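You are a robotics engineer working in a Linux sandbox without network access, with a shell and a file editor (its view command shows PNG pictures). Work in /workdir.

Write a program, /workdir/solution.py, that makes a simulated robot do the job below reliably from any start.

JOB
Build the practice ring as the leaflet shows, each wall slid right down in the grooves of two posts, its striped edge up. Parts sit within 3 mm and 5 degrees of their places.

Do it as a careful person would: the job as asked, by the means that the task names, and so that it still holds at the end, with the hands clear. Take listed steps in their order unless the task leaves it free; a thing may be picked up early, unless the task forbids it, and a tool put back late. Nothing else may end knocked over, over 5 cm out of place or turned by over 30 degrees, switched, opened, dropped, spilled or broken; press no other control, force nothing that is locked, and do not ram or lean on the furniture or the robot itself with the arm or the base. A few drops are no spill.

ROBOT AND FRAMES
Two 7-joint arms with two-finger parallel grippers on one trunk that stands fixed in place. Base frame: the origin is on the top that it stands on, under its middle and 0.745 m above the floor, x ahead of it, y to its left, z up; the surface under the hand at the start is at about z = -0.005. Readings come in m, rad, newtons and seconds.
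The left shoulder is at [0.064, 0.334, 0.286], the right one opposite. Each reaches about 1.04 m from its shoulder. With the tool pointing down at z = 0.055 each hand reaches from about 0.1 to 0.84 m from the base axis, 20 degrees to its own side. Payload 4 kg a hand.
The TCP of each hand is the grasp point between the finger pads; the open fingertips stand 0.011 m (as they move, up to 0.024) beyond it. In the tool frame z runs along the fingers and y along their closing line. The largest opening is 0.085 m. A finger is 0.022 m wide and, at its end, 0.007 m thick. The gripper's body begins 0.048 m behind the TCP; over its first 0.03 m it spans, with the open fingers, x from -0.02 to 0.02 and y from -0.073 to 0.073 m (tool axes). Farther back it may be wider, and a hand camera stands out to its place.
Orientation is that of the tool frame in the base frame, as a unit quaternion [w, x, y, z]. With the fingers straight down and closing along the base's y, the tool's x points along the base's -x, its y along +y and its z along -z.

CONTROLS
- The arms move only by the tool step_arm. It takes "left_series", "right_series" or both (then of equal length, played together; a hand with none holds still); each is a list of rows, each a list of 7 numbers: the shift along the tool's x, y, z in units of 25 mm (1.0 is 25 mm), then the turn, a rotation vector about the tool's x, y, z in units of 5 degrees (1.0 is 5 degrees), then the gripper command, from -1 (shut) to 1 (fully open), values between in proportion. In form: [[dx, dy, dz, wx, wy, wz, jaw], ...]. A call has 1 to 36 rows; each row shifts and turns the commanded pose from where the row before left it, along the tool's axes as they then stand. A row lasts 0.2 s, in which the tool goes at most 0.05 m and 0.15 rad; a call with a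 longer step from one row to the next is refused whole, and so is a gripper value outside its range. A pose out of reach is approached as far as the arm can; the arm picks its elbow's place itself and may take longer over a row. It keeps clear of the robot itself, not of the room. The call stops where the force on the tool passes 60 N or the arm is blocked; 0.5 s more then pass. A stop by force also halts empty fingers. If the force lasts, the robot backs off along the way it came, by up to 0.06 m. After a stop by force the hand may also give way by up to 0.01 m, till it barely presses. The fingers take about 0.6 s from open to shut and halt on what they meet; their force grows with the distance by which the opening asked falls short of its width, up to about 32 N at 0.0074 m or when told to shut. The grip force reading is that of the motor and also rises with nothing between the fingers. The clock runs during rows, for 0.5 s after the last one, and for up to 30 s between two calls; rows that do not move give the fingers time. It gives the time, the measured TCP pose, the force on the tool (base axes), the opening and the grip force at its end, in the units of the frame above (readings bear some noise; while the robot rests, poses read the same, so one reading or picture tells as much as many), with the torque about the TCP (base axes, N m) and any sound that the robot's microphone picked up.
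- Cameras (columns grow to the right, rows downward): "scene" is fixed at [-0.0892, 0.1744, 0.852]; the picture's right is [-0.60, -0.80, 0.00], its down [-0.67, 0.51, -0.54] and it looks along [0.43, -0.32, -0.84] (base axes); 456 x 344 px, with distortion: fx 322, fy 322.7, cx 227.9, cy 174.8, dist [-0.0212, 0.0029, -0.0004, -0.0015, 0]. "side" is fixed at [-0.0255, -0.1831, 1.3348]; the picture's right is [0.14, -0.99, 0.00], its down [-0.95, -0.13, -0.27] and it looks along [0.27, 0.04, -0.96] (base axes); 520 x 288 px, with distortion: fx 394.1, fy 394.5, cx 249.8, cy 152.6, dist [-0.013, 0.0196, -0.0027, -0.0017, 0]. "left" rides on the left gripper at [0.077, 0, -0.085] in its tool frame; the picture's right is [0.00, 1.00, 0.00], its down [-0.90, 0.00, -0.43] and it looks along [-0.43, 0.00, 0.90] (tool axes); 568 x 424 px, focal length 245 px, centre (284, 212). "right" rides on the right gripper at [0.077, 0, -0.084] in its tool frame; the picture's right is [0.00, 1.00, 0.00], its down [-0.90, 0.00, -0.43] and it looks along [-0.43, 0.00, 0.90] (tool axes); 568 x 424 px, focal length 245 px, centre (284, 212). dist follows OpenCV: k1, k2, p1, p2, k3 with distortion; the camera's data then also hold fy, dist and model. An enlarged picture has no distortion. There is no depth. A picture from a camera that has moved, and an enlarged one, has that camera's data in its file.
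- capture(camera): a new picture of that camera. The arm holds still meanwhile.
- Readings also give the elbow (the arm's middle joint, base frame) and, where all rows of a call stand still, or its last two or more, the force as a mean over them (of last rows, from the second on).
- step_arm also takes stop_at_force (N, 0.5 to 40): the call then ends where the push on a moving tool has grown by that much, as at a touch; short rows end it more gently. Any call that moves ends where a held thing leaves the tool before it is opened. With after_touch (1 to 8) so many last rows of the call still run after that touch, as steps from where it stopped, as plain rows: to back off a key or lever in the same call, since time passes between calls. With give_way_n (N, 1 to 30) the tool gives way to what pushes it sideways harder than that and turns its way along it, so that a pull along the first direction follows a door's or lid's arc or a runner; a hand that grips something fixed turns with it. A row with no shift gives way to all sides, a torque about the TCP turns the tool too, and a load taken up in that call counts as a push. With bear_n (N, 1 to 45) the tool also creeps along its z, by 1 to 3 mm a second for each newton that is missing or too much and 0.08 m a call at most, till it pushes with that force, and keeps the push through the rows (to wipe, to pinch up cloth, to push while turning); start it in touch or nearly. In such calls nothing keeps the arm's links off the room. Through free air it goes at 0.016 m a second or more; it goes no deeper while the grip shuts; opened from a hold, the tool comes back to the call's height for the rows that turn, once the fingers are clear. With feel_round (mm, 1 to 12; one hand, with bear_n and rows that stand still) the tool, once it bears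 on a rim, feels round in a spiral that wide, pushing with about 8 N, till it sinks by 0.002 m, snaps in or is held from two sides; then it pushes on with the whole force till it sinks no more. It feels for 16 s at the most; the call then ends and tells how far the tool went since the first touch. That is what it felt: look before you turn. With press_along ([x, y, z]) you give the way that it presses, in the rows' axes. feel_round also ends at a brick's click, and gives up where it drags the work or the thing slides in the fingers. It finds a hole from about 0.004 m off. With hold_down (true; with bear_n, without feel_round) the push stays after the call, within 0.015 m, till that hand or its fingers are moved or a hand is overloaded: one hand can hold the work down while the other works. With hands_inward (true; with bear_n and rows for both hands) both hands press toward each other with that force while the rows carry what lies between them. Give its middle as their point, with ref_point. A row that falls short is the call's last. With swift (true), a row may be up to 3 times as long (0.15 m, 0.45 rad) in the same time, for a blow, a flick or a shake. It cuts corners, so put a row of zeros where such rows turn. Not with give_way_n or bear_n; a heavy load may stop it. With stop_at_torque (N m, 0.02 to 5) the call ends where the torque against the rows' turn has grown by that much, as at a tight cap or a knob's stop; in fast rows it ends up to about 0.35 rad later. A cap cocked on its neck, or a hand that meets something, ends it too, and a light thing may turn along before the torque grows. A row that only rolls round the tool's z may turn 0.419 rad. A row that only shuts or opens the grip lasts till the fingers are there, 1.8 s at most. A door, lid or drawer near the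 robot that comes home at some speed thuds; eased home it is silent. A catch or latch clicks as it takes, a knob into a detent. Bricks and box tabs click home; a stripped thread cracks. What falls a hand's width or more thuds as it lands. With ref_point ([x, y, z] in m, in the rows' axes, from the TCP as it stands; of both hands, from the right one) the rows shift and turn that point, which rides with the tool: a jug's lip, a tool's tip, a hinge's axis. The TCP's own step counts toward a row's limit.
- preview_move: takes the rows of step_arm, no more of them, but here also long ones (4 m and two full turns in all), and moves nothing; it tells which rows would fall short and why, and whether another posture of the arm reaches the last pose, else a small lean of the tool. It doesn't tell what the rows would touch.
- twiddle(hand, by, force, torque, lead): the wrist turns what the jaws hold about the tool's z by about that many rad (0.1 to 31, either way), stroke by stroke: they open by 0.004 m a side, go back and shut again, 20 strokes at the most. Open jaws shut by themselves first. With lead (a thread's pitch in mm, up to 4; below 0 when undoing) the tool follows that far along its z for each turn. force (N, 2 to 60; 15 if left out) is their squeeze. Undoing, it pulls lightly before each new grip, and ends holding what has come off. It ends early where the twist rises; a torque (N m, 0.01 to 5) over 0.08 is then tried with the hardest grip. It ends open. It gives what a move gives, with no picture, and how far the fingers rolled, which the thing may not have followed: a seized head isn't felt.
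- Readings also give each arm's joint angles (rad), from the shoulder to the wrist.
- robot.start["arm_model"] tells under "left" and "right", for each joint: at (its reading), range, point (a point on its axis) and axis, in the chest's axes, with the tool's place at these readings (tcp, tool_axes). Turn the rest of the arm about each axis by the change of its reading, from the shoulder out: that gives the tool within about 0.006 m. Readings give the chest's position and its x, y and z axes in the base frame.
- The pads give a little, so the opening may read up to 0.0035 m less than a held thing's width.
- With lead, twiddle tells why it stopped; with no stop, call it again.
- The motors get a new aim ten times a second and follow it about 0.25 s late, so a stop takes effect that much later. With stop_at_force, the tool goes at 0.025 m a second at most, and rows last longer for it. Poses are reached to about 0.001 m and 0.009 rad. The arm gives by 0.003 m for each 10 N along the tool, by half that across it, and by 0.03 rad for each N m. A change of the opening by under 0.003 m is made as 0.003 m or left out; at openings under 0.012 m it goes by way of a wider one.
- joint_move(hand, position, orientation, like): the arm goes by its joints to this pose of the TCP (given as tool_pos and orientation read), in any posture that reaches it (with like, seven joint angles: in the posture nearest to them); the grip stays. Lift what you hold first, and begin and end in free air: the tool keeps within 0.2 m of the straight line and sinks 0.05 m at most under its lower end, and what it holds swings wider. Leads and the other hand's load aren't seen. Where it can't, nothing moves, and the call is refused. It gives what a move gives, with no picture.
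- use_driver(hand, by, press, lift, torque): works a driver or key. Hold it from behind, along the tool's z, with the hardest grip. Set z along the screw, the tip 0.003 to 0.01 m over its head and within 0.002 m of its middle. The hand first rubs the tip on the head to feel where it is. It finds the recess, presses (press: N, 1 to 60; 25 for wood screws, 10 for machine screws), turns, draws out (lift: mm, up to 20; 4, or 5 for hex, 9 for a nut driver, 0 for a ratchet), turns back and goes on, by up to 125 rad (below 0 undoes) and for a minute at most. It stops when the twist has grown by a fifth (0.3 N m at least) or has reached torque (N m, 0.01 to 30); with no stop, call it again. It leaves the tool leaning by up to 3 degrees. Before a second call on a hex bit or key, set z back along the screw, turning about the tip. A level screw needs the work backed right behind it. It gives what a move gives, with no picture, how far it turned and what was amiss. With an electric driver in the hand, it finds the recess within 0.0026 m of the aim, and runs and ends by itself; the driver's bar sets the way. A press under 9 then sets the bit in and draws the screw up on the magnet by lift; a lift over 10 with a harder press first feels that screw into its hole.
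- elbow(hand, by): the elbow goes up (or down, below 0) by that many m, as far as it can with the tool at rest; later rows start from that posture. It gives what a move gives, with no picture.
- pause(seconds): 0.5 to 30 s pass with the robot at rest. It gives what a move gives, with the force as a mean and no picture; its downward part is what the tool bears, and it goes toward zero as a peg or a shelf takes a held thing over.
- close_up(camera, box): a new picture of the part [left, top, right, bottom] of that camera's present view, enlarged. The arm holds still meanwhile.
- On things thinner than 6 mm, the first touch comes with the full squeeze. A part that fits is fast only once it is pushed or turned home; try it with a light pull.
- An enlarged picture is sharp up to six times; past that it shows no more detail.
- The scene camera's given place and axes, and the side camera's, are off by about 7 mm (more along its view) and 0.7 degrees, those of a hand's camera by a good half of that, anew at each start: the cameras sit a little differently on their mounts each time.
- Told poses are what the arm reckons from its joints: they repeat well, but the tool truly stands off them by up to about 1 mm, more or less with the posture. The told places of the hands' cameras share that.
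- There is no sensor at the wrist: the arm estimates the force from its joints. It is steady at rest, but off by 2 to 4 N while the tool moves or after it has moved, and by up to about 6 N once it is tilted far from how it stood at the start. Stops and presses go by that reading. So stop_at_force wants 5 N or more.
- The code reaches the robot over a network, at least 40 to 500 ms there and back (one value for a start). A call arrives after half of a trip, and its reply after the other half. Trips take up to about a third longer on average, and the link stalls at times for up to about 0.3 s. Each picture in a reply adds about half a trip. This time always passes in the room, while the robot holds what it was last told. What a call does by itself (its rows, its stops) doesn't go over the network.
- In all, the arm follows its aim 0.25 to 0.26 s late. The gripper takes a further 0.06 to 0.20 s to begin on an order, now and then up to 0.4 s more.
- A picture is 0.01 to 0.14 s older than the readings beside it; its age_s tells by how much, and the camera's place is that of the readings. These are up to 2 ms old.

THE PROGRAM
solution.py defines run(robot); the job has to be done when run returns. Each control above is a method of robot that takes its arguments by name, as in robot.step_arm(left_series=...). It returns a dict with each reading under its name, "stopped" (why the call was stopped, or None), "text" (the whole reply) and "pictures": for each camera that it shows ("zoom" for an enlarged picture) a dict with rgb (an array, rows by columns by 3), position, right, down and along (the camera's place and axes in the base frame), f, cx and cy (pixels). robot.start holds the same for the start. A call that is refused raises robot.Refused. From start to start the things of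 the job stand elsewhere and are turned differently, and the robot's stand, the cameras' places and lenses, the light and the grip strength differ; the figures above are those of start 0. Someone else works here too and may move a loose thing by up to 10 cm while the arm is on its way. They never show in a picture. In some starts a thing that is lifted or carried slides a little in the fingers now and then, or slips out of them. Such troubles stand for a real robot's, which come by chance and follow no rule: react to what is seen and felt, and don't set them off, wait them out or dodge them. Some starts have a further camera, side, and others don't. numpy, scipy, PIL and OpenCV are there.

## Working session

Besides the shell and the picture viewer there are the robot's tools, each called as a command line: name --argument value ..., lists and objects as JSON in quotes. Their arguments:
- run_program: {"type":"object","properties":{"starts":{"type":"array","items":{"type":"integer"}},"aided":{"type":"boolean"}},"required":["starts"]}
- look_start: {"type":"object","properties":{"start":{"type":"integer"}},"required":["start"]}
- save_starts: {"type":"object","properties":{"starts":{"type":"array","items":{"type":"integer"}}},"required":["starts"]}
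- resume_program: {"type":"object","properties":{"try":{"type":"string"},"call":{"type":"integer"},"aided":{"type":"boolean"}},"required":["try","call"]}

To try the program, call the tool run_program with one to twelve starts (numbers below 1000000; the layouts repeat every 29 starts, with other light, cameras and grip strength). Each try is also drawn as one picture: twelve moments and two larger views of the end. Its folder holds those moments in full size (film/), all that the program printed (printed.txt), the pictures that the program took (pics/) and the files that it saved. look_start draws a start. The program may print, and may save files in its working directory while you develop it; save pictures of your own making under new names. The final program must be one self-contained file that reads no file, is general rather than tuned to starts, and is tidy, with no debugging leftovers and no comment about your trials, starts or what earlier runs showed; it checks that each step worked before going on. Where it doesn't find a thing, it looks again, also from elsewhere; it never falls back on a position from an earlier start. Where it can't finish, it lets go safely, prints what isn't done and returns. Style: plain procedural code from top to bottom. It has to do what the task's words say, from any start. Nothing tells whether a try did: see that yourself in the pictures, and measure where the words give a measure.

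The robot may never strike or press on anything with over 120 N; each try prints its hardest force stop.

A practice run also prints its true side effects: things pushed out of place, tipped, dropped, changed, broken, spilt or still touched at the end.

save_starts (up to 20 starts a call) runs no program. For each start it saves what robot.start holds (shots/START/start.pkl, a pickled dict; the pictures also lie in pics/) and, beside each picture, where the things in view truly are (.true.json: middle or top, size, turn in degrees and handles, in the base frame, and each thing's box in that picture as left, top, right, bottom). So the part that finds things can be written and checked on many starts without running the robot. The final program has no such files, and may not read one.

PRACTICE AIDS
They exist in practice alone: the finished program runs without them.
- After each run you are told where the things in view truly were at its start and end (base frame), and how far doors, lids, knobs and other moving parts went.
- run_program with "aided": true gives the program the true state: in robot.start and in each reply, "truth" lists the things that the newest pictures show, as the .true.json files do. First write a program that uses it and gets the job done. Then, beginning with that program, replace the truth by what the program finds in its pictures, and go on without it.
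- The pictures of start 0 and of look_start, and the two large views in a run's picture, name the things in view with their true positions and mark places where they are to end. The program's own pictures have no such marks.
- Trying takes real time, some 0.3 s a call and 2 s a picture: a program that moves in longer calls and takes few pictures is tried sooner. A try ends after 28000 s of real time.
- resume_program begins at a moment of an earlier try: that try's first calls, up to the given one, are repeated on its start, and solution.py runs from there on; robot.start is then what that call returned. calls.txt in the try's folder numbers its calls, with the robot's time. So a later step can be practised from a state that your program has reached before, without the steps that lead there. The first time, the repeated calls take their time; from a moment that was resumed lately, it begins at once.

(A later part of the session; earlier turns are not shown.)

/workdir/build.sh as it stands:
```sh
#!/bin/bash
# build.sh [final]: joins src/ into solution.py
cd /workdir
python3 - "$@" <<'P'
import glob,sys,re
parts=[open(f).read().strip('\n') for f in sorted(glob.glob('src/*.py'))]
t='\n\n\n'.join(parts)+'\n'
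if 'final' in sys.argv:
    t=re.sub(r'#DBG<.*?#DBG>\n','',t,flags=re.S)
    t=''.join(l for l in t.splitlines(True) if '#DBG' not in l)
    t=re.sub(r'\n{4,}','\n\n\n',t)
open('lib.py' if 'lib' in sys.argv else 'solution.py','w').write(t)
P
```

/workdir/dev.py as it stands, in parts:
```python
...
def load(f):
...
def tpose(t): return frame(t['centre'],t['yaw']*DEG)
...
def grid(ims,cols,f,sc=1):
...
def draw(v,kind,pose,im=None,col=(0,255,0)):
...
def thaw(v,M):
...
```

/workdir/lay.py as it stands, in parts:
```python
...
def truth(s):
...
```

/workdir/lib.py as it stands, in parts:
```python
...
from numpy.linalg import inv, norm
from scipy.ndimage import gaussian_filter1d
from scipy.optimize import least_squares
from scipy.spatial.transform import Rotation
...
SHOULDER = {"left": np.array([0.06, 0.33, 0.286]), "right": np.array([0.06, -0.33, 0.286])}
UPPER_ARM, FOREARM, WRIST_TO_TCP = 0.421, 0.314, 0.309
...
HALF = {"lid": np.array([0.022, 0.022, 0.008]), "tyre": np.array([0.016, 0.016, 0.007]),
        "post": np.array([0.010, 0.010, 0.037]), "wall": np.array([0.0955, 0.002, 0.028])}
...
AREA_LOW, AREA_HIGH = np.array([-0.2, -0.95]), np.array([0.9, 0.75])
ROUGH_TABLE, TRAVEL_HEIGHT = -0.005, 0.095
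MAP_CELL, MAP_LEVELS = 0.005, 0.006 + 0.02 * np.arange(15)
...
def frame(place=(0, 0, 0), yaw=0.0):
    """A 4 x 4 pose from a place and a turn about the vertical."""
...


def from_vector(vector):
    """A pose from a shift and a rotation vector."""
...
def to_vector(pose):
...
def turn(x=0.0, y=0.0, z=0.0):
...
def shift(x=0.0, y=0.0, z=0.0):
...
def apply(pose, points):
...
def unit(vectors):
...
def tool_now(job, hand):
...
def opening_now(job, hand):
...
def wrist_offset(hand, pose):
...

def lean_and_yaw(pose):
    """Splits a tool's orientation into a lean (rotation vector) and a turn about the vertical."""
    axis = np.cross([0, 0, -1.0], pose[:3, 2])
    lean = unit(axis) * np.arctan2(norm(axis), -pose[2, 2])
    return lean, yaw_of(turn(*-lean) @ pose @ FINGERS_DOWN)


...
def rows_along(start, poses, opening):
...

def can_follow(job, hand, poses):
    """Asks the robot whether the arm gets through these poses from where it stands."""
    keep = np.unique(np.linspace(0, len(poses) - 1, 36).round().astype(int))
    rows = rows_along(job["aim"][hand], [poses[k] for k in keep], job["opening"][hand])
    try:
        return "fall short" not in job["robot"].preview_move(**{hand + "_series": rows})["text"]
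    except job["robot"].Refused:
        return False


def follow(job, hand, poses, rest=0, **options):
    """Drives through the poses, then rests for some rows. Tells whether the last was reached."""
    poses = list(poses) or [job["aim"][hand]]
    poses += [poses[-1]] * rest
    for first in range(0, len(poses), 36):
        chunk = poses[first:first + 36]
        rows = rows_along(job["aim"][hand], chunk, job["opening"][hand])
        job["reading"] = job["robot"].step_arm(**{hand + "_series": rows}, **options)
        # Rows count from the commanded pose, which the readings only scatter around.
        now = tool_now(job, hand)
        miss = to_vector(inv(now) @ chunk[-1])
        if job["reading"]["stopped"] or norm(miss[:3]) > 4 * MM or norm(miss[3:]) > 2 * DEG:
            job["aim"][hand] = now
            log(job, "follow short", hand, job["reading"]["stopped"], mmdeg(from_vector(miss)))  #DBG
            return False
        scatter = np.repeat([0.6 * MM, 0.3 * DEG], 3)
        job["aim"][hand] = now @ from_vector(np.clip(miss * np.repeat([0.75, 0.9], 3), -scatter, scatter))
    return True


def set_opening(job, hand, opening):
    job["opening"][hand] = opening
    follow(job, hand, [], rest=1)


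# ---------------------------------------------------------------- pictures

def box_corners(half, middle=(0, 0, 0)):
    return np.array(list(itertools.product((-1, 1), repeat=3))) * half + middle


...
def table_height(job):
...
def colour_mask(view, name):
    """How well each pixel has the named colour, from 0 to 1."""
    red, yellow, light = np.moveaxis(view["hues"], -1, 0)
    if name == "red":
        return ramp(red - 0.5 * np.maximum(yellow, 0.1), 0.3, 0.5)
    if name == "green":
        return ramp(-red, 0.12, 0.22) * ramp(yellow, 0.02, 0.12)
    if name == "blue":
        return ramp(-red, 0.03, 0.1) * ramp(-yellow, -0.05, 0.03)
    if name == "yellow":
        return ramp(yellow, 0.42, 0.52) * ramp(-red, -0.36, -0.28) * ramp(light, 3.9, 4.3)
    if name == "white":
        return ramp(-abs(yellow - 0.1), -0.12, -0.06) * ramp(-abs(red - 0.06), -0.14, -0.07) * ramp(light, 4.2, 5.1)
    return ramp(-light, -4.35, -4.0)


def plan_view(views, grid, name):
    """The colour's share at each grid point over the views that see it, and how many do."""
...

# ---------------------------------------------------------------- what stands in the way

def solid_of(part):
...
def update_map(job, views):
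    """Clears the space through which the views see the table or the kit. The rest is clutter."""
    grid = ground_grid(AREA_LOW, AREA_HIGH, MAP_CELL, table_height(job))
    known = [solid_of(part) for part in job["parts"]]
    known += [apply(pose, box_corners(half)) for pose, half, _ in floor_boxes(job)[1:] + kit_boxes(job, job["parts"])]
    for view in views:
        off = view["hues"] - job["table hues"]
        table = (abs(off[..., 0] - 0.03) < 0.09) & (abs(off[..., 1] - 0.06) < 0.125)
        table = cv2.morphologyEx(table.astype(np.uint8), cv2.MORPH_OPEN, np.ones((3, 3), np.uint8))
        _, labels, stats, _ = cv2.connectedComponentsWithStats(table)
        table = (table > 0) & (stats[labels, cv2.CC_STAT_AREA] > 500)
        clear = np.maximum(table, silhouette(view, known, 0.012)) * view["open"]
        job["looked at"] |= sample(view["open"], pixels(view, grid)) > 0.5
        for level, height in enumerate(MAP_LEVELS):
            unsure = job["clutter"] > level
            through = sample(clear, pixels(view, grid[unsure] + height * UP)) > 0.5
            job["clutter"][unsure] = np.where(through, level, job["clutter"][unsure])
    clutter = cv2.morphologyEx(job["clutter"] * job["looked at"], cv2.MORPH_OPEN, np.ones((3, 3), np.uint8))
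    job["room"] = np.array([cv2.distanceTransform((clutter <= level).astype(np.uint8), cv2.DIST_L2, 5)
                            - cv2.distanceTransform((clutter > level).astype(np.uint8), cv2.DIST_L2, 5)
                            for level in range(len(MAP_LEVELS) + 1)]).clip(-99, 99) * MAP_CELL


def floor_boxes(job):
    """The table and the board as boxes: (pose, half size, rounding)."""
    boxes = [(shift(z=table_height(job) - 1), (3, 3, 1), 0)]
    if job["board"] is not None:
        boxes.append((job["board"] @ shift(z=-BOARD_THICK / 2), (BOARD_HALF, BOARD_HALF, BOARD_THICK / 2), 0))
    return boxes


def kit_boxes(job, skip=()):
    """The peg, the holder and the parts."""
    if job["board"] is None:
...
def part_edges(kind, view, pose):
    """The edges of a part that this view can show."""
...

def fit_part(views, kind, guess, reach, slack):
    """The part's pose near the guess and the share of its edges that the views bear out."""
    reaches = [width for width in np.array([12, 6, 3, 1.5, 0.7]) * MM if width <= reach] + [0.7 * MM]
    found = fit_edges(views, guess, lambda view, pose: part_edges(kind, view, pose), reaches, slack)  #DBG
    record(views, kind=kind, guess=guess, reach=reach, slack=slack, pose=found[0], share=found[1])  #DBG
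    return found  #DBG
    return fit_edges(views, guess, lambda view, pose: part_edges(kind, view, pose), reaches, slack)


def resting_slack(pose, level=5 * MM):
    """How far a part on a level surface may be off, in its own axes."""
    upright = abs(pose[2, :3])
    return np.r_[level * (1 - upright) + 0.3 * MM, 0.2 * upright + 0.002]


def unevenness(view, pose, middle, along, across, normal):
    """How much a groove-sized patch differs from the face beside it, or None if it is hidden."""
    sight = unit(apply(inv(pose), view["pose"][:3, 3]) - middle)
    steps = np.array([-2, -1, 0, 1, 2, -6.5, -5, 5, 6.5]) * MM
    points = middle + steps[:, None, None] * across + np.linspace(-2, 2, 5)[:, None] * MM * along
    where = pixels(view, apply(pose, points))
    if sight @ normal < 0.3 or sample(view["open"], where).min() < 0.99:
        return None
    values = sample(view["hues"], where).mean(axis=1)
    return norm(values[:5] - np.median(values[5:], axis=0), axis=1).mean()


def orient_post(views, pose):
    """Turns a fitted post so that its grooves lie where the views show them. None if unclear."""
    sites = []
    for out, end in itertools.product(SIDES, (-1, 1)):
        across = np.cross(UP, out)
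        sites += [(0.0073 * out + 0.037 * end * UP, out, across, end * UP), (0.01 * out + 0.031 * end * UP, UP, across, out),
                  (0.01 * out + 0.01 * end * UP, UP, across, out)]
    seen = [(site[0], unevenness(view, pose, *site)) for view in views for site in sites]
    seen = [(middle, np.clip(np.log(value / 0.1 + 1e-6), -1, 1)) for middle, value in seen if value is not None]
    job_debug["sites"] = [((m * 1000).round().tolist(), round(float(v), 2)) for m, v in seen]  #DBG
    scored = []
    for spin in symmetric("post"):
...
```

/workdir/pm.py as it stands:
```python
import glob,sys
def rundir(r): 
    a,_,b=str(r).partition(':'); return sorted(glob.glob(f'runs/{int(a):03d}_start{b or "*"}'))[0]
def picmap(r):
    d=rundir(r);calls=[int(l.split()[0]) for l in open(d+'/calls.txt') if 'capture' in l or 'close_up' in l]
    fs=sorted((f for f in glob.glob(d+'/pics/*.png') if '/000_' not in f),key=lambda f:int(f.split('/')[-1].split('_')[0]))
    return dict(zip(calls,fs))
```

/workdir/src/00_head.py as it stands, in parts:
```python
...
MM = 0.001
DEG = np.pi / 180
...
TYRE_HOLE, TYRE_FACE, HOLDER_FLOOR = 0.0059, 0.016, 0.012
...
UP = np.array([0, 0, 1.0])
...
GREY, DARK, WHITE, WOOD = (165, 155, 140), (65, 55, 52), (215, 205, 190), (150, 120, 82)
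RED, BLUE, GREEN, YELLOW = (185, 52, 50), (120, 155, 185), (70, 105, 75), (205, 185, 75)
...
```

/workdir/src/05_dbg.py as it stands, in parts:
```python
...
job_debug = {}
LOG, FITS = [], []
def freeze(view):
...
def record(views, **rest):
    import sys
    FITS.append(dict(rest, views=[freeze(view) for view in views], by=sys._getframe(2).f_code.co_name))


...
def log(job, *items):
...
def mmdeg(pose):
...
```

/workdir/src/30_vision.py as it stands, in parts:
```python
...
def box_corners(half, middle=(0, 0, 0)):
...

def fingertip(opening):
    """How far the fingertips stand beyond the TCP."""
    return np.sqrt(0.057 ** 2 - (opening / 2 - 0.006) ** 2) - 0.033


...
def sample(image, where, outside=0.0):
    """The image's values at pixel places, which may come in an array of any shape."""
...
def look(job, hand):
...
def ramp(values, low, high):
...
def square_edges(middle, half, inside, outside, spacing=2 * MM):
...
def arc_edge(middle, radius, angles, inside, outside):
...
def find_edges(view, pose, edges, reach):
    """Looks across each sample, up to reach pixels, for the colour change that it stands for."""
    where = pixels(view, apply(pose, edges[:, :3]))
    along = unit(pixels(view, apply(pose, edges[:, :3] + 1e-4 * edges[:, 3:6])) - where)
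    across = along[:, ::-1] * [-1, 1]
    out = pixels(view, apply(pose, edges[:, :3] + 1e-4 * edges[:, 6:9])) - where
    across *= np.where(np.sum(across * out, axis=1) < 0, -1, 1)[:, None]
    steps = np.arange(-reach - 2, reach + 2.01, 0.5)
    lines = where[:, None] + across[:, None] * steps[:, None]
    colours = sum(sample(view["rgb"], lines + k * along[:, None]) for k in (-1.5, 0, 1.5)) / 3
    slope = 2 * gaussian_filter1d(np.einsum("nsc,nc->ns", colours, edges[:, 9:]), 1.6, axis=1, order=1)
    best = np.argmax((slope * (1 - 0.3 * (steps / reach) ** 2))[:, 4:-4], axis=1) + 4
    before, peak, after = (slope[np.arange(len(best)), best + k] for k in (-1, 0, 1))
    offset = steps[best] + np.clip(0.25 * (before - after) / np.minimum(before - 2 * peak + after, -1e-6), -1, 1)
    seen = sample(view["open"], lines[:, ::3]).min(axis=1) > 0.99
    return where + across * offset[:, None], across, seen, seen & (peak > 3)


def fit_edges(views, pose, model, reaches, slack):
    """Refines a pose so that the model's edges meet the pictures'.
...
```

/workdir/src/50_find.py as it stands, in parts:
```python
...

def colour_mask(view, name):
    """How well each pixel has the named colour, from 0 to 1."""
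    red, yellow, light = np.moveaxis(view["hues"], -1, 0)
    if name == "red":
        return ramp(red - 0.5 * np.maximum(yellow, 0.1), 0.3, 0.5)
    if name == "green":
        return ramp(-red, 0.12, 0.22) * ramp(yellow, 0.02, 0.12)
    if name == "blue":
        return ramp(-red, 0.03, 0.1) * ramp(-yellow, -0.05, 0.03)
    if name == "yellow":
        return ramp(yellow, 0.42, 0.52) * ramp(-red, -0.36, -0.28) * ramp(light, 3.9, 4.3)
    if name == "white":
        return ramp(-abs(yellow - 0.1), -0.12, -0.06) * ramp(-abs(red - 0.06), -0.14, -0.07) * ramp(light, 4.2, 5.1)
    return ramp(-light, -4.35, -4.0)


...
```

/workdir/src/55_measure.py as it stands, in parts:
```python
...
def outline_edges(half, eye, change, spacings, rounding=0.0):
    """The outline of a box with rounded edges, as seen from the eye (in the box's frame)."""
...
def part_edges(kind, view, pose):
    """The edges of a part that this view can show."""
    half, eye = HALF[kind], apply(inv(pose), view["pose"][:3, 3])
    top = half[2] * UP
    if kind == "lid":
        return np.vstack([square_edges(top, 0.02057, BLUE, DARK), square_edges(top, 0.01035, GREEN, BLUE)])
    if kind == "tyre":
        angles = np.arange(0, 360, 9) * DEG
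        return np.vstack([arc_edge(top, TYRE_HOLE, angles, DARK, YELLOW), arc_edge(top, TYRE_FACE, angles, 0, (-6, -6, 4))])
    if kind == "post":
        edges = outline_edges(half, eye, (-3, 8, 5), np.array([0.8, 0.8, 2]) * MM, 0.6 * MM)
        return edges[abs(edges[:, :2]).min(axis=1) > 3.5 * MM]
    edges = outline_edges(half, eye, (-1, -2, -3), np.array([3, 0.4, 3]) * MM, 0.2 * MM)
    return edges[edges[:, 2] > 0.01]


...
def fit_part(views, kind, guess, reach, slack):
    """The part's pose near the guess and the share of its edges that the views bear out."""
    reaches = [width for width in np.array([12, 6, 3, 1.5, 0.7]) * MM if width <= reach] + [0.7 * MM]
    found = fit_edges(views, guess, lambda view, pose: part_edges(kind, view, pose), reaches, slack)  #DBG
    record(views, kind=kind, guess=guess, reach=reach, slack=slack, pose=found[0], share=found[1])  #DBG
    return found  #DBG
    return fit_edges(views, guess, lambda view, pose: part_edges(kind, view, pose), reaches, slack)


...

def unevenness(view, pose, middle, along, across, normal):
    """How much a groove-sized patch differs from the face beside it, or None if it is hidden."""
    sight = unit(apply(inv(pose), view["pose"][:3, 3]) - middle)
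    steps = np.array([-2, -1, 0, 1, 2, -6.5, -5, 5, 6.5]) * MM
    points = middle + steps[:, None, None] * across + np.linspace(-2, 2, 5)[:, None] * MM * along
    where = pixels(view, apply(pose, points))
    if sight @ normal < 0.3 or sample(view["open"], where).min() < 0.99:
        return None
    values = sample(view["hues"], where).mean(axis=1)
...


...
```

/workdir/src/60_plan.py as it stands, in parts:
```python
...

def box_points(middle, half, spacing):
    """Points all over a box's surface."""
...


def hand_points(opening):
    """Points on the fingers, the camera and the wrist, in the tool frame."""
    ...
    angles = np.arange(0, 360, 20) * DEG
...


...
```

```bash
cd /workdir && python3 - <<'E'
p='src/30_vision.py';t=open(p).read()
t=t.replace('** 2) - 0.033','** 2) - 0.0342')
t=t.replace('''axis=1, order=1)
''','''axis=1, order=1)
    if "body" in view:
        body = sample(view["body"], lines)
        slope[:, 4:-4] *= ramp(body[:, :-8] - body[:, 8:], 0.04, 0.12)
''')
open(p,'w').write(t)
p='src/55_measure.py';t=open(p).read()
t=t.replace('''np.vstack([arc_edge(top, TYRE_HOLE, angles, DARK, YELLOW), arc_edge(top, TYRE_FACE, angles, 0, (-6, -6, 4))])''',
'''np.vstack([arc_edge(top, TYRE_HOLE, angles, 0, yellower), arc_edge(top, half[0], angles, yellower, 0)])''')
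t=t.replace('''        angles = np.arange(0, 360, 9) * DEG
''','''        angles, yellower = np.arange(0, 360, 9) * DEG, (3, 3, -6.5)
''')
t=t.replace('''    top = half[2] * UP
    if kind == "lid":
        return np.vstack([square_edges(top, 0.02057, BLUE, DARK), square_edges(top, 0.01035, GREEN, BLUE)])
''','''    top = np.copysign(half[2], eye[2]) * UP
    if kind == "lid" and unit(eye)[2] > 0.25:
        return np.vstack([square_edges(top, 0.02057, BLUE, DARK), square_edges(top, 0.01035, GREEN, BLUE)])
    if kind == "lid":
        return outline_edges(half, eye, (1, 1, 1), np.full(3, 2 * MM))
''')
t=t.replace('outline_edges(half, eye, (-3, 8, 5)','outline_edges(half - 0.05 * MM, eye, (-3, 8, 5)')
t=t.replace('''    found = fit_edges''','''    if kind == "post":
        views = [dict(view, body=redness(view) * ramp(cv2.dilate(redness(view), np.ones((5, 5))), 0.25, 0.4)) for view in views]
    if kind == "tyre":
        slack = slack * [1, 1, 1, 1, 1, 0]
    found = fit_edges''')
t=t.replace('''def unevenness''','''def fit_held(view, kind, in_hand):
    """Where a part sits in the fingers, allowing for its having slid. None if it isn't seen."""
    was, closing = view["tool"] @ in_hand, abs(in_hand[1, :3])
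    slack = np.r_[3 * MM * (1 - closing ** 2) + 0.1 * MM, 0.02 * closing + 0.002]
    best, best_share = None, 0.55
    for tip, drop in itertools.product((0, -8, 8, -16, 16), (0, 4, -4, 8, 12, -8, 16, 20, 24, -12)):
        guess = shift(z=-drop * MM) @ view["tool"] @ turn(y=tip * DEG) @ in_hand
        pose, share = fit_part([view], kind, guess, 3 * MM, slack)
        if share > best_share + 0.02:
            best, best_share = pose, share
        if best_share > 0.93:
            break
    if best is None:
        return None
    slid = to_vector(inv(was) @ best)
    job_debug["held"] = (best_share, mmdeg(inv(was) @ best))  #DBG
    return inv(view["tool"]) @ best if norm(slid[:3]) > 1.2 * MM or norm(slid[3:]) > 1.5 * DEG else in_hand


def unevenness''')
open(p,'w').write(t)
p='src/50_find.py';t=open(p).read()
t=t.replace('''def colour_mask''','''def redness(view):
    return view["hues"][..., 0] - 0.5 * np.clip(view["hues"][..., 1], 0.1, 0.7)


def colour_mask''')
t=t.replace('ramp(red - 0.5 * np.maximum(yellow, 0.1), 0.3, 0.5)','ramp(redness(view), 0.3, 0.5)')
open(p,'w').write(t)
E
sed -i 's/^TYRE_HOLE, TYRE_FACE, HOLDER_FLOOR = .*/TYRE_HOLE, HOLDER_FLOOR = 0.0059, 0.012/' src/00_head.py; ./build.sh lib
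cat > t7.py <<'E'
from dev import *
from pm import *
import pickle
for r in ('10:7','10:5','10:2','10:3'):
    M=picmap(r);F=pickle.load(open(rundir(r)+'/fits.pkl','rb'));last=None;n=0
    for f in F:
        if f['kind'] in('wall','lid'): continue
        if f['by']=='sight_part': ih=inv(f['views'][0]['tool'])@f['pose'];n=0
        if f['by']=='measure_held' and f['views'][0]['call']!=last:
            last=f['views'][0]['call'];n+=1
            if n not in (1,2,5): continue
            v=thaw(f['views'][0],M);v['open'][:]=1
            q=fit_held(v,f['kind'],ih);s,d=lib.job_debug.pop('held',(0,np.zeros(6)))
            print(('\n%s %s %d'%(r,f['kind'],last)) if n==1 else '|','%.2f'%s,' '.join('%.1f'%x for x in d[:5]),end=' ')
E
python3 t7.py
```

```text
10:7 tyre 83 0.74 -0.0 0.0 0.0 0.2 0.1 | 0.66 0.0 -0.0 0.1 0.2 0.0 | 0.69 -0.0 0.0 -0.1 0.2 -0.1 
10:7 post 126 0.98 0.0 0.8 -1.0 -0.8 -0.1 | 0.00 0.0 0.0 0.0 0.0 0.0 | 0.00 0.0 0.0 0.0 0.0 0.0 
10:7 post 155 0.95 -0.6 0.1 -0.7 -0.3 -0.6 | 0.77 1.4 0.3 -14.8 0.1 -7.7 | 0.72 -1.6 0.2 -17.7 -0.1 -1.1 
10:5 tyre 67 0.65 0.0 -0.1 0.1 -0.1 0.0 | 0.59 -0.0 -0.1 0.0 0.0 0.0 | 0.78 0.0 0.3 -0.3 0.2 0.0 
10:5 post 110 0.98 0.0 0.5 -0.7 -0.6 0.1 | 0.98 0.0 0.6 -0.8 -0.6 0.1 | 0.93 0.0 0.6 -1.1 -1.2 0.0 
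10:5 post 138 0.94 0.1 -0.4 -0.2 0.5 0.1 | 0.95 0.1 -0.5 -0.3 0.7 0.1 | 0.97 0.1 -0.5 -0.2 0.3 0.1 
10:5 post 165 0.92 -0.7 -0.0 -0.6 -0.1 -0.8 | 0.94 -0.3 0.1 -11.4 0.0 -1.3 | 0.83 -2.3 0.1 -11.6 -0.1 2.7 
10:5 post 192 0.97 0.4 0.1 -0.1 -0.1 0.7 | 0.94 0.3 0.1 -0.1 -0.1 0.6 | 0.88 0.4 0.1 -0.1 -0.1 0.6 
10:2 tyre 85 0.65 -0.7 0.0 -0.4 -0.0 0.1 | 0.00 0.0 0.0 0.0 0.0 0.0 | 0.82 -0.8 -0.0 -0.4 -0.0 0.1 
10:2 post 129 0.88 -0.4 0.1 -0.4 -0.3 -0.5 | 0.94 -0.4 0.1 -0.5 -0.2 -0.6 | 0.77 -0.1 0.2 -0.7 -0.1 -1.7 
10:2 post 157 0.98 -0.0 -0.4 -0.3 0.6 -0.1 | 0.91 -0.0 -0.3 -0.2 0.6 -0.0 | 0.91 0.0 -0.8 -0.6 0.5 -0.0 
10:2 post 186 0.91 0.1 -0.3 -0.1 0.6 0.3 | 0.87 0.1 -0.3 -0.1 0.7 0.3 | 0.79 0.1 -0.3 -0.0 0.2 0.2 
10:2 post 213 0.88 -0.1 -0.1 0.1 1.0 -0.1 | 0.86 -0.1 0.1 0.2 0.9 -0.1 | 0.78 -0.1 0.2 1.4 6.1 -0.1 
10:3 tyre 123 0.74 -0.5 0.5 -0.9 -0.1 -0.2 | 0.62 -0.5 0.5 -0.9 -0.0 -0.1 | 0.74 -0.6 0.7 -1.2 0.1 -0.1 
10:3 post 173 1.00 -0.1 -0.4 -0.5 0.6 -0.1 | 0.98 -0.1 -0.3 -0.4 0.5 -0.1 | 0.84 -0.2 -0.9 -0.9 0.3 -0.1 
10:3 post 200 0.88 0.1 0.1 -0.1 -0.2 0.2 | 0.88 0.1 0.1 -0.1 -0.2 0.2 | 0.91 0.1 1.0 -1.1 -0.5 0.1 
10:3 post 227 0.85 0.2 -0.1 -0.3 0.2 0.4 | 0.85 0.3 -0.1 -0.4 0.2 0.4 | 0.91 0.9 -0.1 -1.2 0.1 0.8 
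10:3 post 256 0.85 -0.0 -0.0 0.1 -0.2 0.0 | 0.84 -0.0 -0.0 0.0 -0.2 -0.0 | 0.86 -0.0 0.3 -0.1 -0.6 0.0 
```

```bash
cd /workdir && cat > t8.py <<'E'
from dev import *
from pm import *
import pickle
ims=[]
for r,c in [a.split('@') for a in sys.argv[1:]]:
    c=int(c);M=picmap(r);F=pickle.load(open(rundir(r)+'/fits.pkl','rb'))
    for f in F:
        if f['by']=='sight_part': ih=inv(f['views'][0]['tool'])@f['pose']
        if f['by'] in('measure_held','fit_held') and f['views'][0]['call']>=c:
            v=thaw(f['views'][0],M);v['open'][:]=1
            q=fit_held(v,f['kind'],ih);print(lib.job_debug.pop('held',0));q=ih if q is None else q
            im=draw(v,f['kind'],v['tool']@q)
            if f['kind']=='post': v['body']=redness(v)*ramp(cv2.dilate(redness(v), np.ones((5, 5))), 0.25, 0.4)
            w,a,s,g=find_edges(v,v['tool']@q,part_edges(f['kind'],v,v['tool']@q),8)
            for p in w[g]: cv2.circle(im,tuple((p*16).round().astype(int).tolist()),14,(255,0,0),-1,cv2.LINE_AA,4)
            ims.append(im[::-1,::-1][:,84:484]);break
grid(ims,4,'v/a.png')
E
python3 t8.py 10:7@157 10:5@176 10:2@222 10:3@209 10:7@85 10:2@87 10:3@125 10:7@126
```

```text
(np.float64(0.7719298245614035), array([  1.39,   0.33, -14.84,   0.07,  -7.68,   0.08]))
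(np.float64(0.828125), array([ -2.26,   0.08, -11.6 ,  -0.06,   2.67,   0.03]))
(np.float64(0.78125), array([-0.08,  0.16,  1.4 ,  6.09, -0.1 ,  0.04]))
(np.float64(0.9140625), array([ 0.13,  1.01, -1.13, -0.53,  0.06,  0.04]))
(np.float64(0.6625), array([ 0.02, -0.04,  0.08,  0.21,  0.01, -0.  ]))
0
(np.float64(0.625), array([-0.47,  0.52, -0.94, -0.  , -0.12, -0.  ]))
(np.float64(0.984375), array([ 0.01,  0.77, -1.01, -0.77, -0.07, -0.03]))
```

View /workdir/v/a.png

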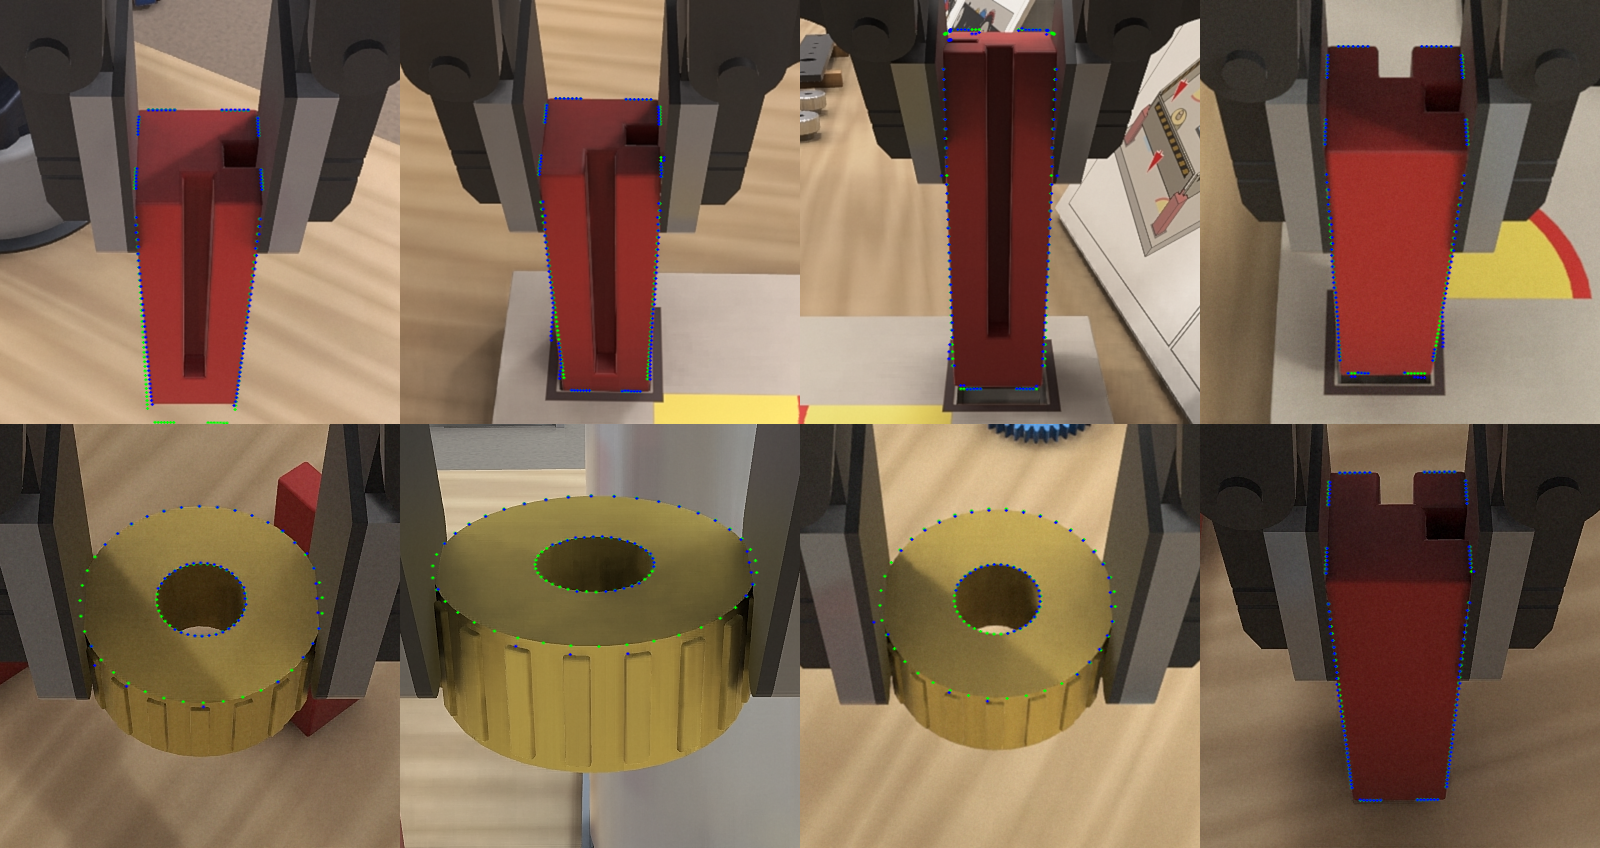

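```bash
cd /workdir && python3 - <<'E'
p='src/30_vision.py';t=open(p).read()
a=t.index('    slope = 2 * gaussian_filter1d');b=t.index('    before, peak, after')
t=t[:a]+'''    each, change, weight = np.arange(len(edges)), edges[:, 9:], 1 - 0.3 * (steps / reach) ** 2
    if "tint" in view:
        # The edge lies where the part's own tint ends, whatever colour lies beyond.
        tint = sum(sample(view["tint"], lines + k * along[:, None]) for k in (-1.5, 0, 1.5)) / 3
        fall = -gaussian_filter1d(tint, 2, axis=1, order=1) * (np.roll(tint, 4, axis=1) > 0.35)
        best = np.argmax((fall * weight)[:, 4:-4], axis=1) + 4
        change = unit(colours[each, best + 3] - colours[each, best - 3]) * (fall[each, best, None] > 0.02)
        weight = abs(steps - steps[best, None]) < 1.6
    slope = 2 * gaussian_filter1d(np.einsum("nsc,nc->ns", colours, change), 1.6, axis=1, order=1)
    best = np.argmax((slope * weight)[:, 4:-4], axis=1) + 4
'''+t[b:]
t=t.replace('slope[np.arange(len(best)), best + k]','slope[each, best + k]')
open(p,'w').write(t)
p='src/55_measure.py';t=open(p).read()
t=t.replace('''dict(view, body=redness(view) * ramp(cv2.dilate(redness(view), np.ones((5, 5))), 0.25, 0.4))''','dict(view, tint=np.minimum(redness(view), 0.8))')
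t=t.replace('''        return np.vstack([arc_edge(top, TYRE_HOLE, angles, 0, yellower), arc_edge(top, half[0], angles, yellower, 0)])
''','''        hole, rim = arc_edge(top, TYRE_HOLE, angles, 0, yellower), arc_edge(top, half[0], angles, yellower, 0)
        rim[rim[:, 6:9] @ eye > half[0], 2] *= -1
        return np.vstack([hole[hole[:, 6:9] @ unit(eye) < 0.15], rim])
''')
open(p,'w').write(t)
E
./build.sh lib; python3 t7.py
```

```text
10:7 tyre 83 0.70 0.1 -0.1 0.2 -0.2 -0.1 | 0.78 0.1 -0.2 0.3 -0.2 -0.1 | 0.73 0.1 -0.1 0.1 0.0 -0.1 
10:7 post 126 0.98 -0.0 0.7 -0.9 -0.7 -0.1 | 0.00 0.0 0.0 0.0 0.0 0.0 | 0.00 0.0 0.0 0.0 0.0 0.0 
10:7 post 155 0.84 -0.2 0.1 -0.2 -0.2 -0.3 | 0.77 1.5 0.3 -14.8 0.1 -7.7 | 0.69 -0.5 0.2 -16.6 -0.0 -1.3 
10:5 tyre 67 0.73 0.0 -0.2 0.1 -0.1 0.0 | 0.76 -0.0 -0.1 0.0 -0.0 0.0 | 0.87 -0.0 -0.1 0.0 0.1 0.0 
10:5 post 110 1.00 0.0 0.6 -0.8 -0.7 0.1 | 0.98 0.0 0.6 -0.8 -0.6 0.1 | 0.91 0.1 0.7 -1.0 -0.7 0.0 
10:5 post 138 0.89 0.0 -0.2 -0.1 0.4 0.1 | 0.87 0.0 -0.1 -0.1 0.3 0.0 | 0.87 -0.0 0.4 0.4 0.2 -0.1 
10:5 post 165 0.91 -0.5 -0.0 -0.4 -0.1 -0.7 | 0.91 -0.2 0.1 -11.3 0.1 -1.2 | 0.83 1.0 0.2 -11.8 0.1 -6.5 
10:5 post 192 0.87 0.2 0.0 -0.1 -0.1 0.5 | 0.86 0.3 0.0 -0.1 -0.1 0.6 | 0.87 0.5 0.1 -0.2 -0.1 0.9 
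10:2 tyre 85 0.84 -0.4 -0.0 -0.2 0.0 -0.1 | 0.84 -0.4 -0.0 -0.2 -0.0 -0.1 | 0.92 -0.5 -0.0 -0.2 0.0 -0.0 
10:2 post 129 0.85 -0.3 0.1 -0.3 -0.3 -0.5 | 0.93 -0.5 0.1 -0.6 -0.2 -0.6 | 0.83 -0.2 0.2 -0.3 -0.2 -0.6 
10:2 post 157 0.95 0.0 -0.4 -0.3 0.6 -0.1 | 0.93 -0.0 -0.3 -0.2 0.6 -0.1 | 0.98 -0.0 -0.3 -0.3 0.8 -0.0 
10:2 post 186 0.92 0.1 -0.4 -0.1 0.7 0.2 | 0.91 0.1 -0.4 -0.1 0.9 0.2 | 0.79 0.1 -0.4 -2.6 -2.5 0.1 
10:2 post 213 0.89 -0.1 0.5 0.3 0.0 -0.1 | 0.88 -0.1 0.4 0.3 0.3 -0.1 | 0.89 -0.1 0.8 0.4 0.0 -0.0 
10:3 tyre 123 0.77 -0.5 0.6 -1.0 0.0 -0.2 | 0.77 -0.6 0.7 -1.2 0.0 -0.2 | 0.83 -0.6 0.7 -1.2 0.1 -0.3 
10:3 post 173 0.93 -0.1 -0.5 -0.6 0.7 -0.1 | 0.99 -0.1 -0.5 -0.7 0.7 -0.1 | 0.88 -0.1 -0.5 -0.7 0.8 -0.1 
10:3 post 200 0.96 0.1 0.6 -0.7 -0.6 0.2 | 0.95 0.1 0.5 -0.6 -0.5 0.1 | 0.92 0.1 0.6 -0.9 -0.9 0.1 
10:3 post 227 0.77 0.2 -0.1 -0.3 0.2 0.4 | 0.79 0.2 -0.1 -0.3 0.2 0.4 | 0.96 0.7 -0.1 -1.0 0.1 0.9 
10:3 post 256 0.89 -0.0 -0.1 0.1 -0.1 -0.0 | 0.89 -0.0 -0.1 0.1 -0.2 -0.0 | 0.84 -0.0 0.2 -0.1 -0.5 0.0 
```

```bash
cd /workdir && python3 - <<'E'
def sub(p,a,b,new):
    t=open(p).read();i=t.index(a);j=t.index(b,i) if b else len(t);open(p,'w').write(t[:i]+new+t[j:])
def rep(p,a,new):
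    t=open(p).read();assert a in t,(p,a);open(p,'w').write(t.replace(a,new))
open('ed.py','w').write('''def sub(p,a,b,new):
    p=__import__('glob').glob('/workdir/src/%s*'%p)[0]
    t=open(p).read();i=t.index(a);j=t.index(b,i) if b else len(t);open(p,'w').write(t[:i]+new+t[j:])
def rep(p,a,new):
    p=__import__('glob').glob('/workdir/src/%s*'%p)[0]
    t=open(p).read();assert a in t,(p,a);open(p,'w').write(t.replace(a,new))
''')
E
python3 - <<'E'
from ed import *
rep('00','-0.005, 0.095','-0.005, 0.105')
rep('00','import gaussian_filter1d','import gaussian_filter, gaussian_filter1d, map_coordinates')
rep('00','import least_squares','import least_squares, linear_sum_assignment')
rep('20','def lean_and_yaw','''def elbow_offset(wrist):
    """Where the elbow stands from the shoulder when it is as high as it can be."""
    span = np.clip(norm(wrist), UPPER_ARM - FOREARM + MM, UPPER_ARM + FOREARM - MM)
    line, along = unit(wrist), (UPPER_ARM ** 2 - FOREARM ** 2 + span ** 2) / (2 * span)
    return along * line + np.sqrt(UPPER_ARM ** 2 - along ** 2) * unit(UP - line[2] * line)


def lean_and_yaw''')
sub('20','def can_follow',None,'''def can_follow(job, hand, poses):
    """Asks the robot whether the arm gets through these poses from where it stands."""
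    keep = np.unique(np.linspace(0, len(poses) - 1, 36).round().astype(int))
    rows = rows_along(job["aim"][hand], [poses[k] for k in keep], job["opening"][hand])
    try:
        text = job["robot"].preview_move(**{hand + "_series": rows})["text"]
    except job["robot"].Refused:
        log(job, "preview refused")  #DBG
        return False
    if "fall short" in text: log(job, "preview", len(rows), text[:260].replace("\\n", " "))  #DBG
    return "fall short" not in text


def follow(job, hand, poses, rest=0, stop_at_force=None):
    """Drives through the poses, then rests for some rows.

    Tells whether the hand got there and still has what it held.
    """
    poses = list(poses) or [job["aim"][hand]]
    poses += [poses[-1]] * rest
    options = {"stop_at_force": stop_at_force} if stop_at_force else {}
    for first in range(0, len(poses), 36):
        chunk = poses[first:first + 36]
        rows = rows_along(job["aim"][hand], chunk, job["opening"][hand])
        job["reading"] = job["robot"].step_arm(**{hand + "_series": rows}, **options)
        now = tool_now(job, hand)
        miss = to_vector(inv(now) @ chunk[-1])
        short = job["reading"]["stopped"] or norm(miss[:3]) > 9 * MM or norm(miss[3:]) > 3 * DEG
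        # Rows count from the commanded pose, which the readings scatter around in free air.
        scatter = np.repeat([0.6 * MM, 0.3 * DEG], 3)
        free = now @ from_vector(np.clip(miss * np.repeat([0.75, 0.9], 3), -scatter, scatter))
        job["aim"][hand] = now if short else chunk[-1] if stop_at_force else free
        if short: log(job, "short", hand, str(job["reading"]["stopped"]).split("): ")[-1].split(";")[0], mmdeg(from_vector(miss)))  #DBG
        if has_slipped(job, hand) or short:
            return False
    return True


def has_slipped(job, hand):
    """Keeps track of the held part. If it is gone, the loose parts nearby need a new look."""
    part = job["held"][hand]
    if not part:
        return False
    part["pose"] = tool_now(job, hand) @ part["in hand"]
    if opening_now(job, hand) > 1.5 * MM:
        return False
    log(job, "LOST", part["kind"], part["pose"][:3, 3])  #DBG
    job["held"][hand] = None
    forget(job, part)
    for other in job["parts"]:
        if not other["seated"] and norm(other["pose"][:2, 3] - part["pose"][:2, 3]) < 0.22:
            other["measured"] = False
    return True


def forget(job, part):
    job["parts"] = [other for other in job["parts"] if other is not part]
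    if part["real"]:
        job["last seen"][part["kind"]] = part["pose"][:2, 3]


def raise_elbow(job, hand):
    """Brings the elbow back over the arm if it has swung out."""
    top = SHOULDER[hand] + elbow_offset(wrist_offset(hand, job["aim"][hand]))
    if norm(job["reading"][hand + "_elbow"] - top) > 0.07:
        try:
            job["reading"] = job["robot"].elbow(hand=hand, by=0.4)
        except job["robot"].Refused:
            pass


def set_opening(job, hand, opening):
    job["opening"][hand] = opening
    follow(job, hand, [], rest=1)
''')
# ---- map and fallen parts
rep('50','''    if name == "white":''','''    if name == "lid":
        black = ramp(-light, -4.0, -3.7) * ramp(-yellow, -0.3, -0.22) * ramp(-red, -0.3, -0.2)
        return np.max([colour_mask(view, "green"), colour_mask(view, "blue"), black], axis=0)
    if name == "white":''')
rep('50','''# ---------------------------------------------------------------- what stands in the way
''','''def spot_fallen(job, views, kind, around):
    """Rough poses of parts that lie anyhow, best first.

    They are sought in the space that has the part's colour in all the views.
    """
    cell, low = 0.003, np.r_[around[:2] - 0.2, table_height(job)]
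    grid = low + cell * np.moveaxis(np.indices((134, 134, 34)), 0, -1)
    share, count = plan_view(views, grid, {"post": "red", "tyre": "yellow"}.get(kind, kind))
    space = ramp(share, 0.6, 0.95) * (count > 1.5)
    for pose, half, _ in floor_boxes(job) + kit_boxes(job):
        space[np.all(abs(apply(inv(pose), grid)) < half, axis=-1)] = 0
    if np.sum(space > 0.6) < 20:
        return []
    inner = box_points(0, HALF[kind] - 2.5 * MM, 0.01)
    if kind == "tyre":
        inner[:, :2] = unit(inner[:, :2]) * (HALF[kind][0] - 2.5 * MM)
    points = np.vstack([inner, inner * (HALF[kind] + 7 * MM) / (HALF[kind] - 2.5 * MM)])
    weights = np.repeat([1, -0.6], len(inner)) / len(inner)
    chance = np.random.default_rng(0)
    places, turns = chance.choice(grid[space > 0.6], 1200), Rotation.from_quat(chance.normal(size=(1200, 4))).as_matrix()
    space, scores = 0.6 * space + 0.4 * gaussian_filter(space, 1.5), np.full(len(places), -1.0)
    for step in np.geomspace(1, 0.06, 160):
        tried_places = places + step * chance.normal(0, 0.008, places.shape)
        tried_turns = Rotation.from_rotvec(step * chance.normal(0, 0.5, places.shape)).as_matrix() @ turns
        where = (tried_turns @ points.T + (tried_places - low)[..., None]) / cell
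        tried = map_coordinates(space, np.moveaxis(where, 1, 0), order=1) @ weights
        better = tried > scores
        places[better], turns[better], scores[better] = tried_places[better], tried_turns[better], tried[better]
        keep = np.argsort(-scores)[:max(300, int(0.99 * len(scores)))]
        places, turns, scores = places[keep], turns[keep], scores[keep]
    found = []
    job_debug["scores"] = []  #DBG
    for place, spin, score in zip(places, turns, scores):
        if score > 0.42 and all(norm(place - pose[:3, 3]) > 0.018 for pose in found):
            found.append(frame(place))
            found[-1][:3, :3] = spin
            job_debug["scores"].append(round(float(score), 2))  #DBG
    return found


# ---------------------------------------------------------------- what stands in the way
''')
sub('50','    clutter = cv2.morphologyEx(job["clutter"]','def floor_boxes','''    clutter = cv2.morphologyEx(job["clutter"] * job["looked at"], cv2.MORPH_OPEN, np.ones((3, 3), np.uint8))
    # The room's walls may stand anywhere outside the outline of the bare table and the robot.
    bare = cv2.morphologyEx((job["clutter"] == 0).astype(np.uint8), cv2.MORPH_OPEN, np.ones((9, 9), np.uint8))
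    if bare.any():
        _, labels, stats, _ = cv2.connectedComponentsWithStats(bare)
        table = np.argwhere(labels == 1 + stats[1:, cv2.CC_STAT_AREA].argmax())
        robot = (box_corners((0.2, 0.5, 0))[:, :2] - AREA_LOW) / MAP_CELL
        outline = cv2.convexHull(np.vstack([table, robot])[:, ::-1].astype(np.int32))
        clutter[cv2.fillConvexPoly(np.zeros_like(bare), outline, 1) == 0] = len(MAP_LEVELS) + 1
    job_debug["clutter"] = clutter  #DBG
    job["room"] = np.array([cv2.distanceTransform((clutter <= level).astype(np.uint8), cv2.DIST_L2, 5)
                            - cv2.distanceTransform((clutter > level).astype(np.uint8), cv2.DIST_L2, 5)
                            for level in range(len(MAP_LEVELS) + 1)]).clip(-99, 99) * MAP_CELL


''')
t=open('src/60_plan.py').read();i=t.index('def box_points');j=t.index('def hand_points');bp=t[i:j]
rep('60',bp,'');rep('30','def fingertip',bp+'def fingertip')
sub('55','def fit_part','def unevenness','''def fit_part(views, kind, guess, reach, slack):
    """The part's pose near the guess and the share of its edges that the views bear out."""
    finest = 0.7 * MM if len(views) == 1 else 1.5 * MM
    reaches = [width for width in np.array([12, 6, 3, 1.5, 0.7]) * MM if finest <= width <= reach] + [finest]
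    if kind == "post":
        views = [dict(view, tint=np.minimum(redness(view), 0.8)) for view in views]
    if kind == "tyre":
        slack = slack * [1, 1, 1, 1, 1, 0]
    found = fit_edges(views, guess, lambda view, pose: part_edges(kind, view, pose), reaches, slack)  #DBG
    record(views, kind=kind, guess=guess, reach=reach, slack=slack, pose=found[0], share=found[1])  #DBG
    return found  #DBG
    return fit_edges(views, guess, lambda view, pose: part_edges(kind, view, pose), reaches, slack)


def resting_slack(pose):
    """How far a part that keeps its tilt may be off, in its own axes."""
    upright = pose[2, :3] ** 2
    return np.r_[4 * MM * (1 - upright) + 0.6 * MM, 0.2 * upright + 0.001]


def fit_held(view, kind, in_hand):
    """Where a part sits in the fingers, allowing for its having slid. None if it isn't seen."""
    closing = in_hand[1, :3] ** 2
    slack = np.r_[3 * MM * (1 - closing) + 0.2 * MM, 0.004 * closing + 0.003]
    best, best_score = None, 0.5
    for tip, drop in itertools.product((0, -5, 5, -10, 10, -16, 16), (0, 4, -4, 8, 12, -8, 16, 20, 24, -12)):
        guess = shift(z=-drop * MM) @ view["tool"] @ turn(y=tip * DEG) @ in_hand
        pose, share = fit_part([view], kind, guess, 3 * MM, slack)
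        score = share - 0.6 * norm(to_vector(inv(view["tool"] @ in_hand) @ pose)[3:])
        if score > best_score + 0.02:
            best, best_score = inv(view["tool"]) @ pose, score
            job_debug["held"] = (round(float(share), 2), mmdeg(inv(in_hand) @ best))  #DBG
        if best_score > 0.9 or (best_score > 0.65 and norm(best[:3, 3] - in_hand[:3, 3]) < 0.3 * MM and drop < -8):
            break
    return best


''')
rep('05','''    FITS.append(dict(rest, views=[freeze(view) for view in views], by=sys._getframe(2).f_code.co_name))
''','''    new = dict(rest, views=[freeze(view) for view in views], by=sys._getframe(2).f_code.co_name)
    if FITS and FITS[-1]["views"][-1]["call"] == views[-1]["call"] and FITS[-1]["by"] == new["by"]:
        new = max(FITS.pop(), new, key=lambda fit: fit["share"])
    FITS.append(new)
''')
E
./build.sh lib; python3 t7.py | cut -c1-110 | grep -E "post (155|165|186|213)"; cat > t9.py <<'E'
from dev import *
from pm import *
import pickle
ims=[]
for r in sys.argv[1:]:
    job=pickle.load(open(rundir(r)+'/job.pkl','rb'));update_map(job,[])
    im=cv2.applyColorMap(lib.job_debug['clutter']*15,cv2.COLORMAP_JET);im[lib.job_debug['clutter']==16]=90
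    for t in truth(int(r.split(':')[1])%29): cv2.polylines(im,[cv2.convexHull(((apply(tpose(t),box_corners(np.array(t['size'])/2))[:,:2]-AREA_LOW)/MAP_CELL)[:,::-1].round().astype(np.int32))],True,(255,255,255))
    ims.append(im[::-1,::-1])
grid(ims,4,'v/a.png')
E
python3 t9.py 10:0 10:1 10:2 10:3 10:5 10:7 11:10 10:12
```

```text
10:7 post 155 0.90 -0.3 0.1 -0.3 -0.3 -0.4 | 0.85 0.1 0.6 -16.1 0.4 -0.4 | 0.82 -0.0 0.3 -17.8 0.0 -5.0 
10:5 post 165 0.89 -0.2 0.0 -0.1 -0.2 -0.3 | 0.88 0.2 0.2 -10.9 0.0 -0.8 | 0.76 -0.1 0.2 -10.9 -0.1 -0.2 
10:2 post 186 0.92 0.1 -0.1 -0.0 0.3 0.3 | 0.93 0.1 -0.1 -0.0 0.4 0.3 | 0.72 0.1 -0.2 -0.5 0.1 0.2 
10:2 post 213 0.91 -0.1 0.5 0.3 -0.0 -0.1 | 0.89 -0.1 0.5 0.3 0.1 -0.1 | 0.89 -0.1 0.8 0.4 0.0 -0.0 
```

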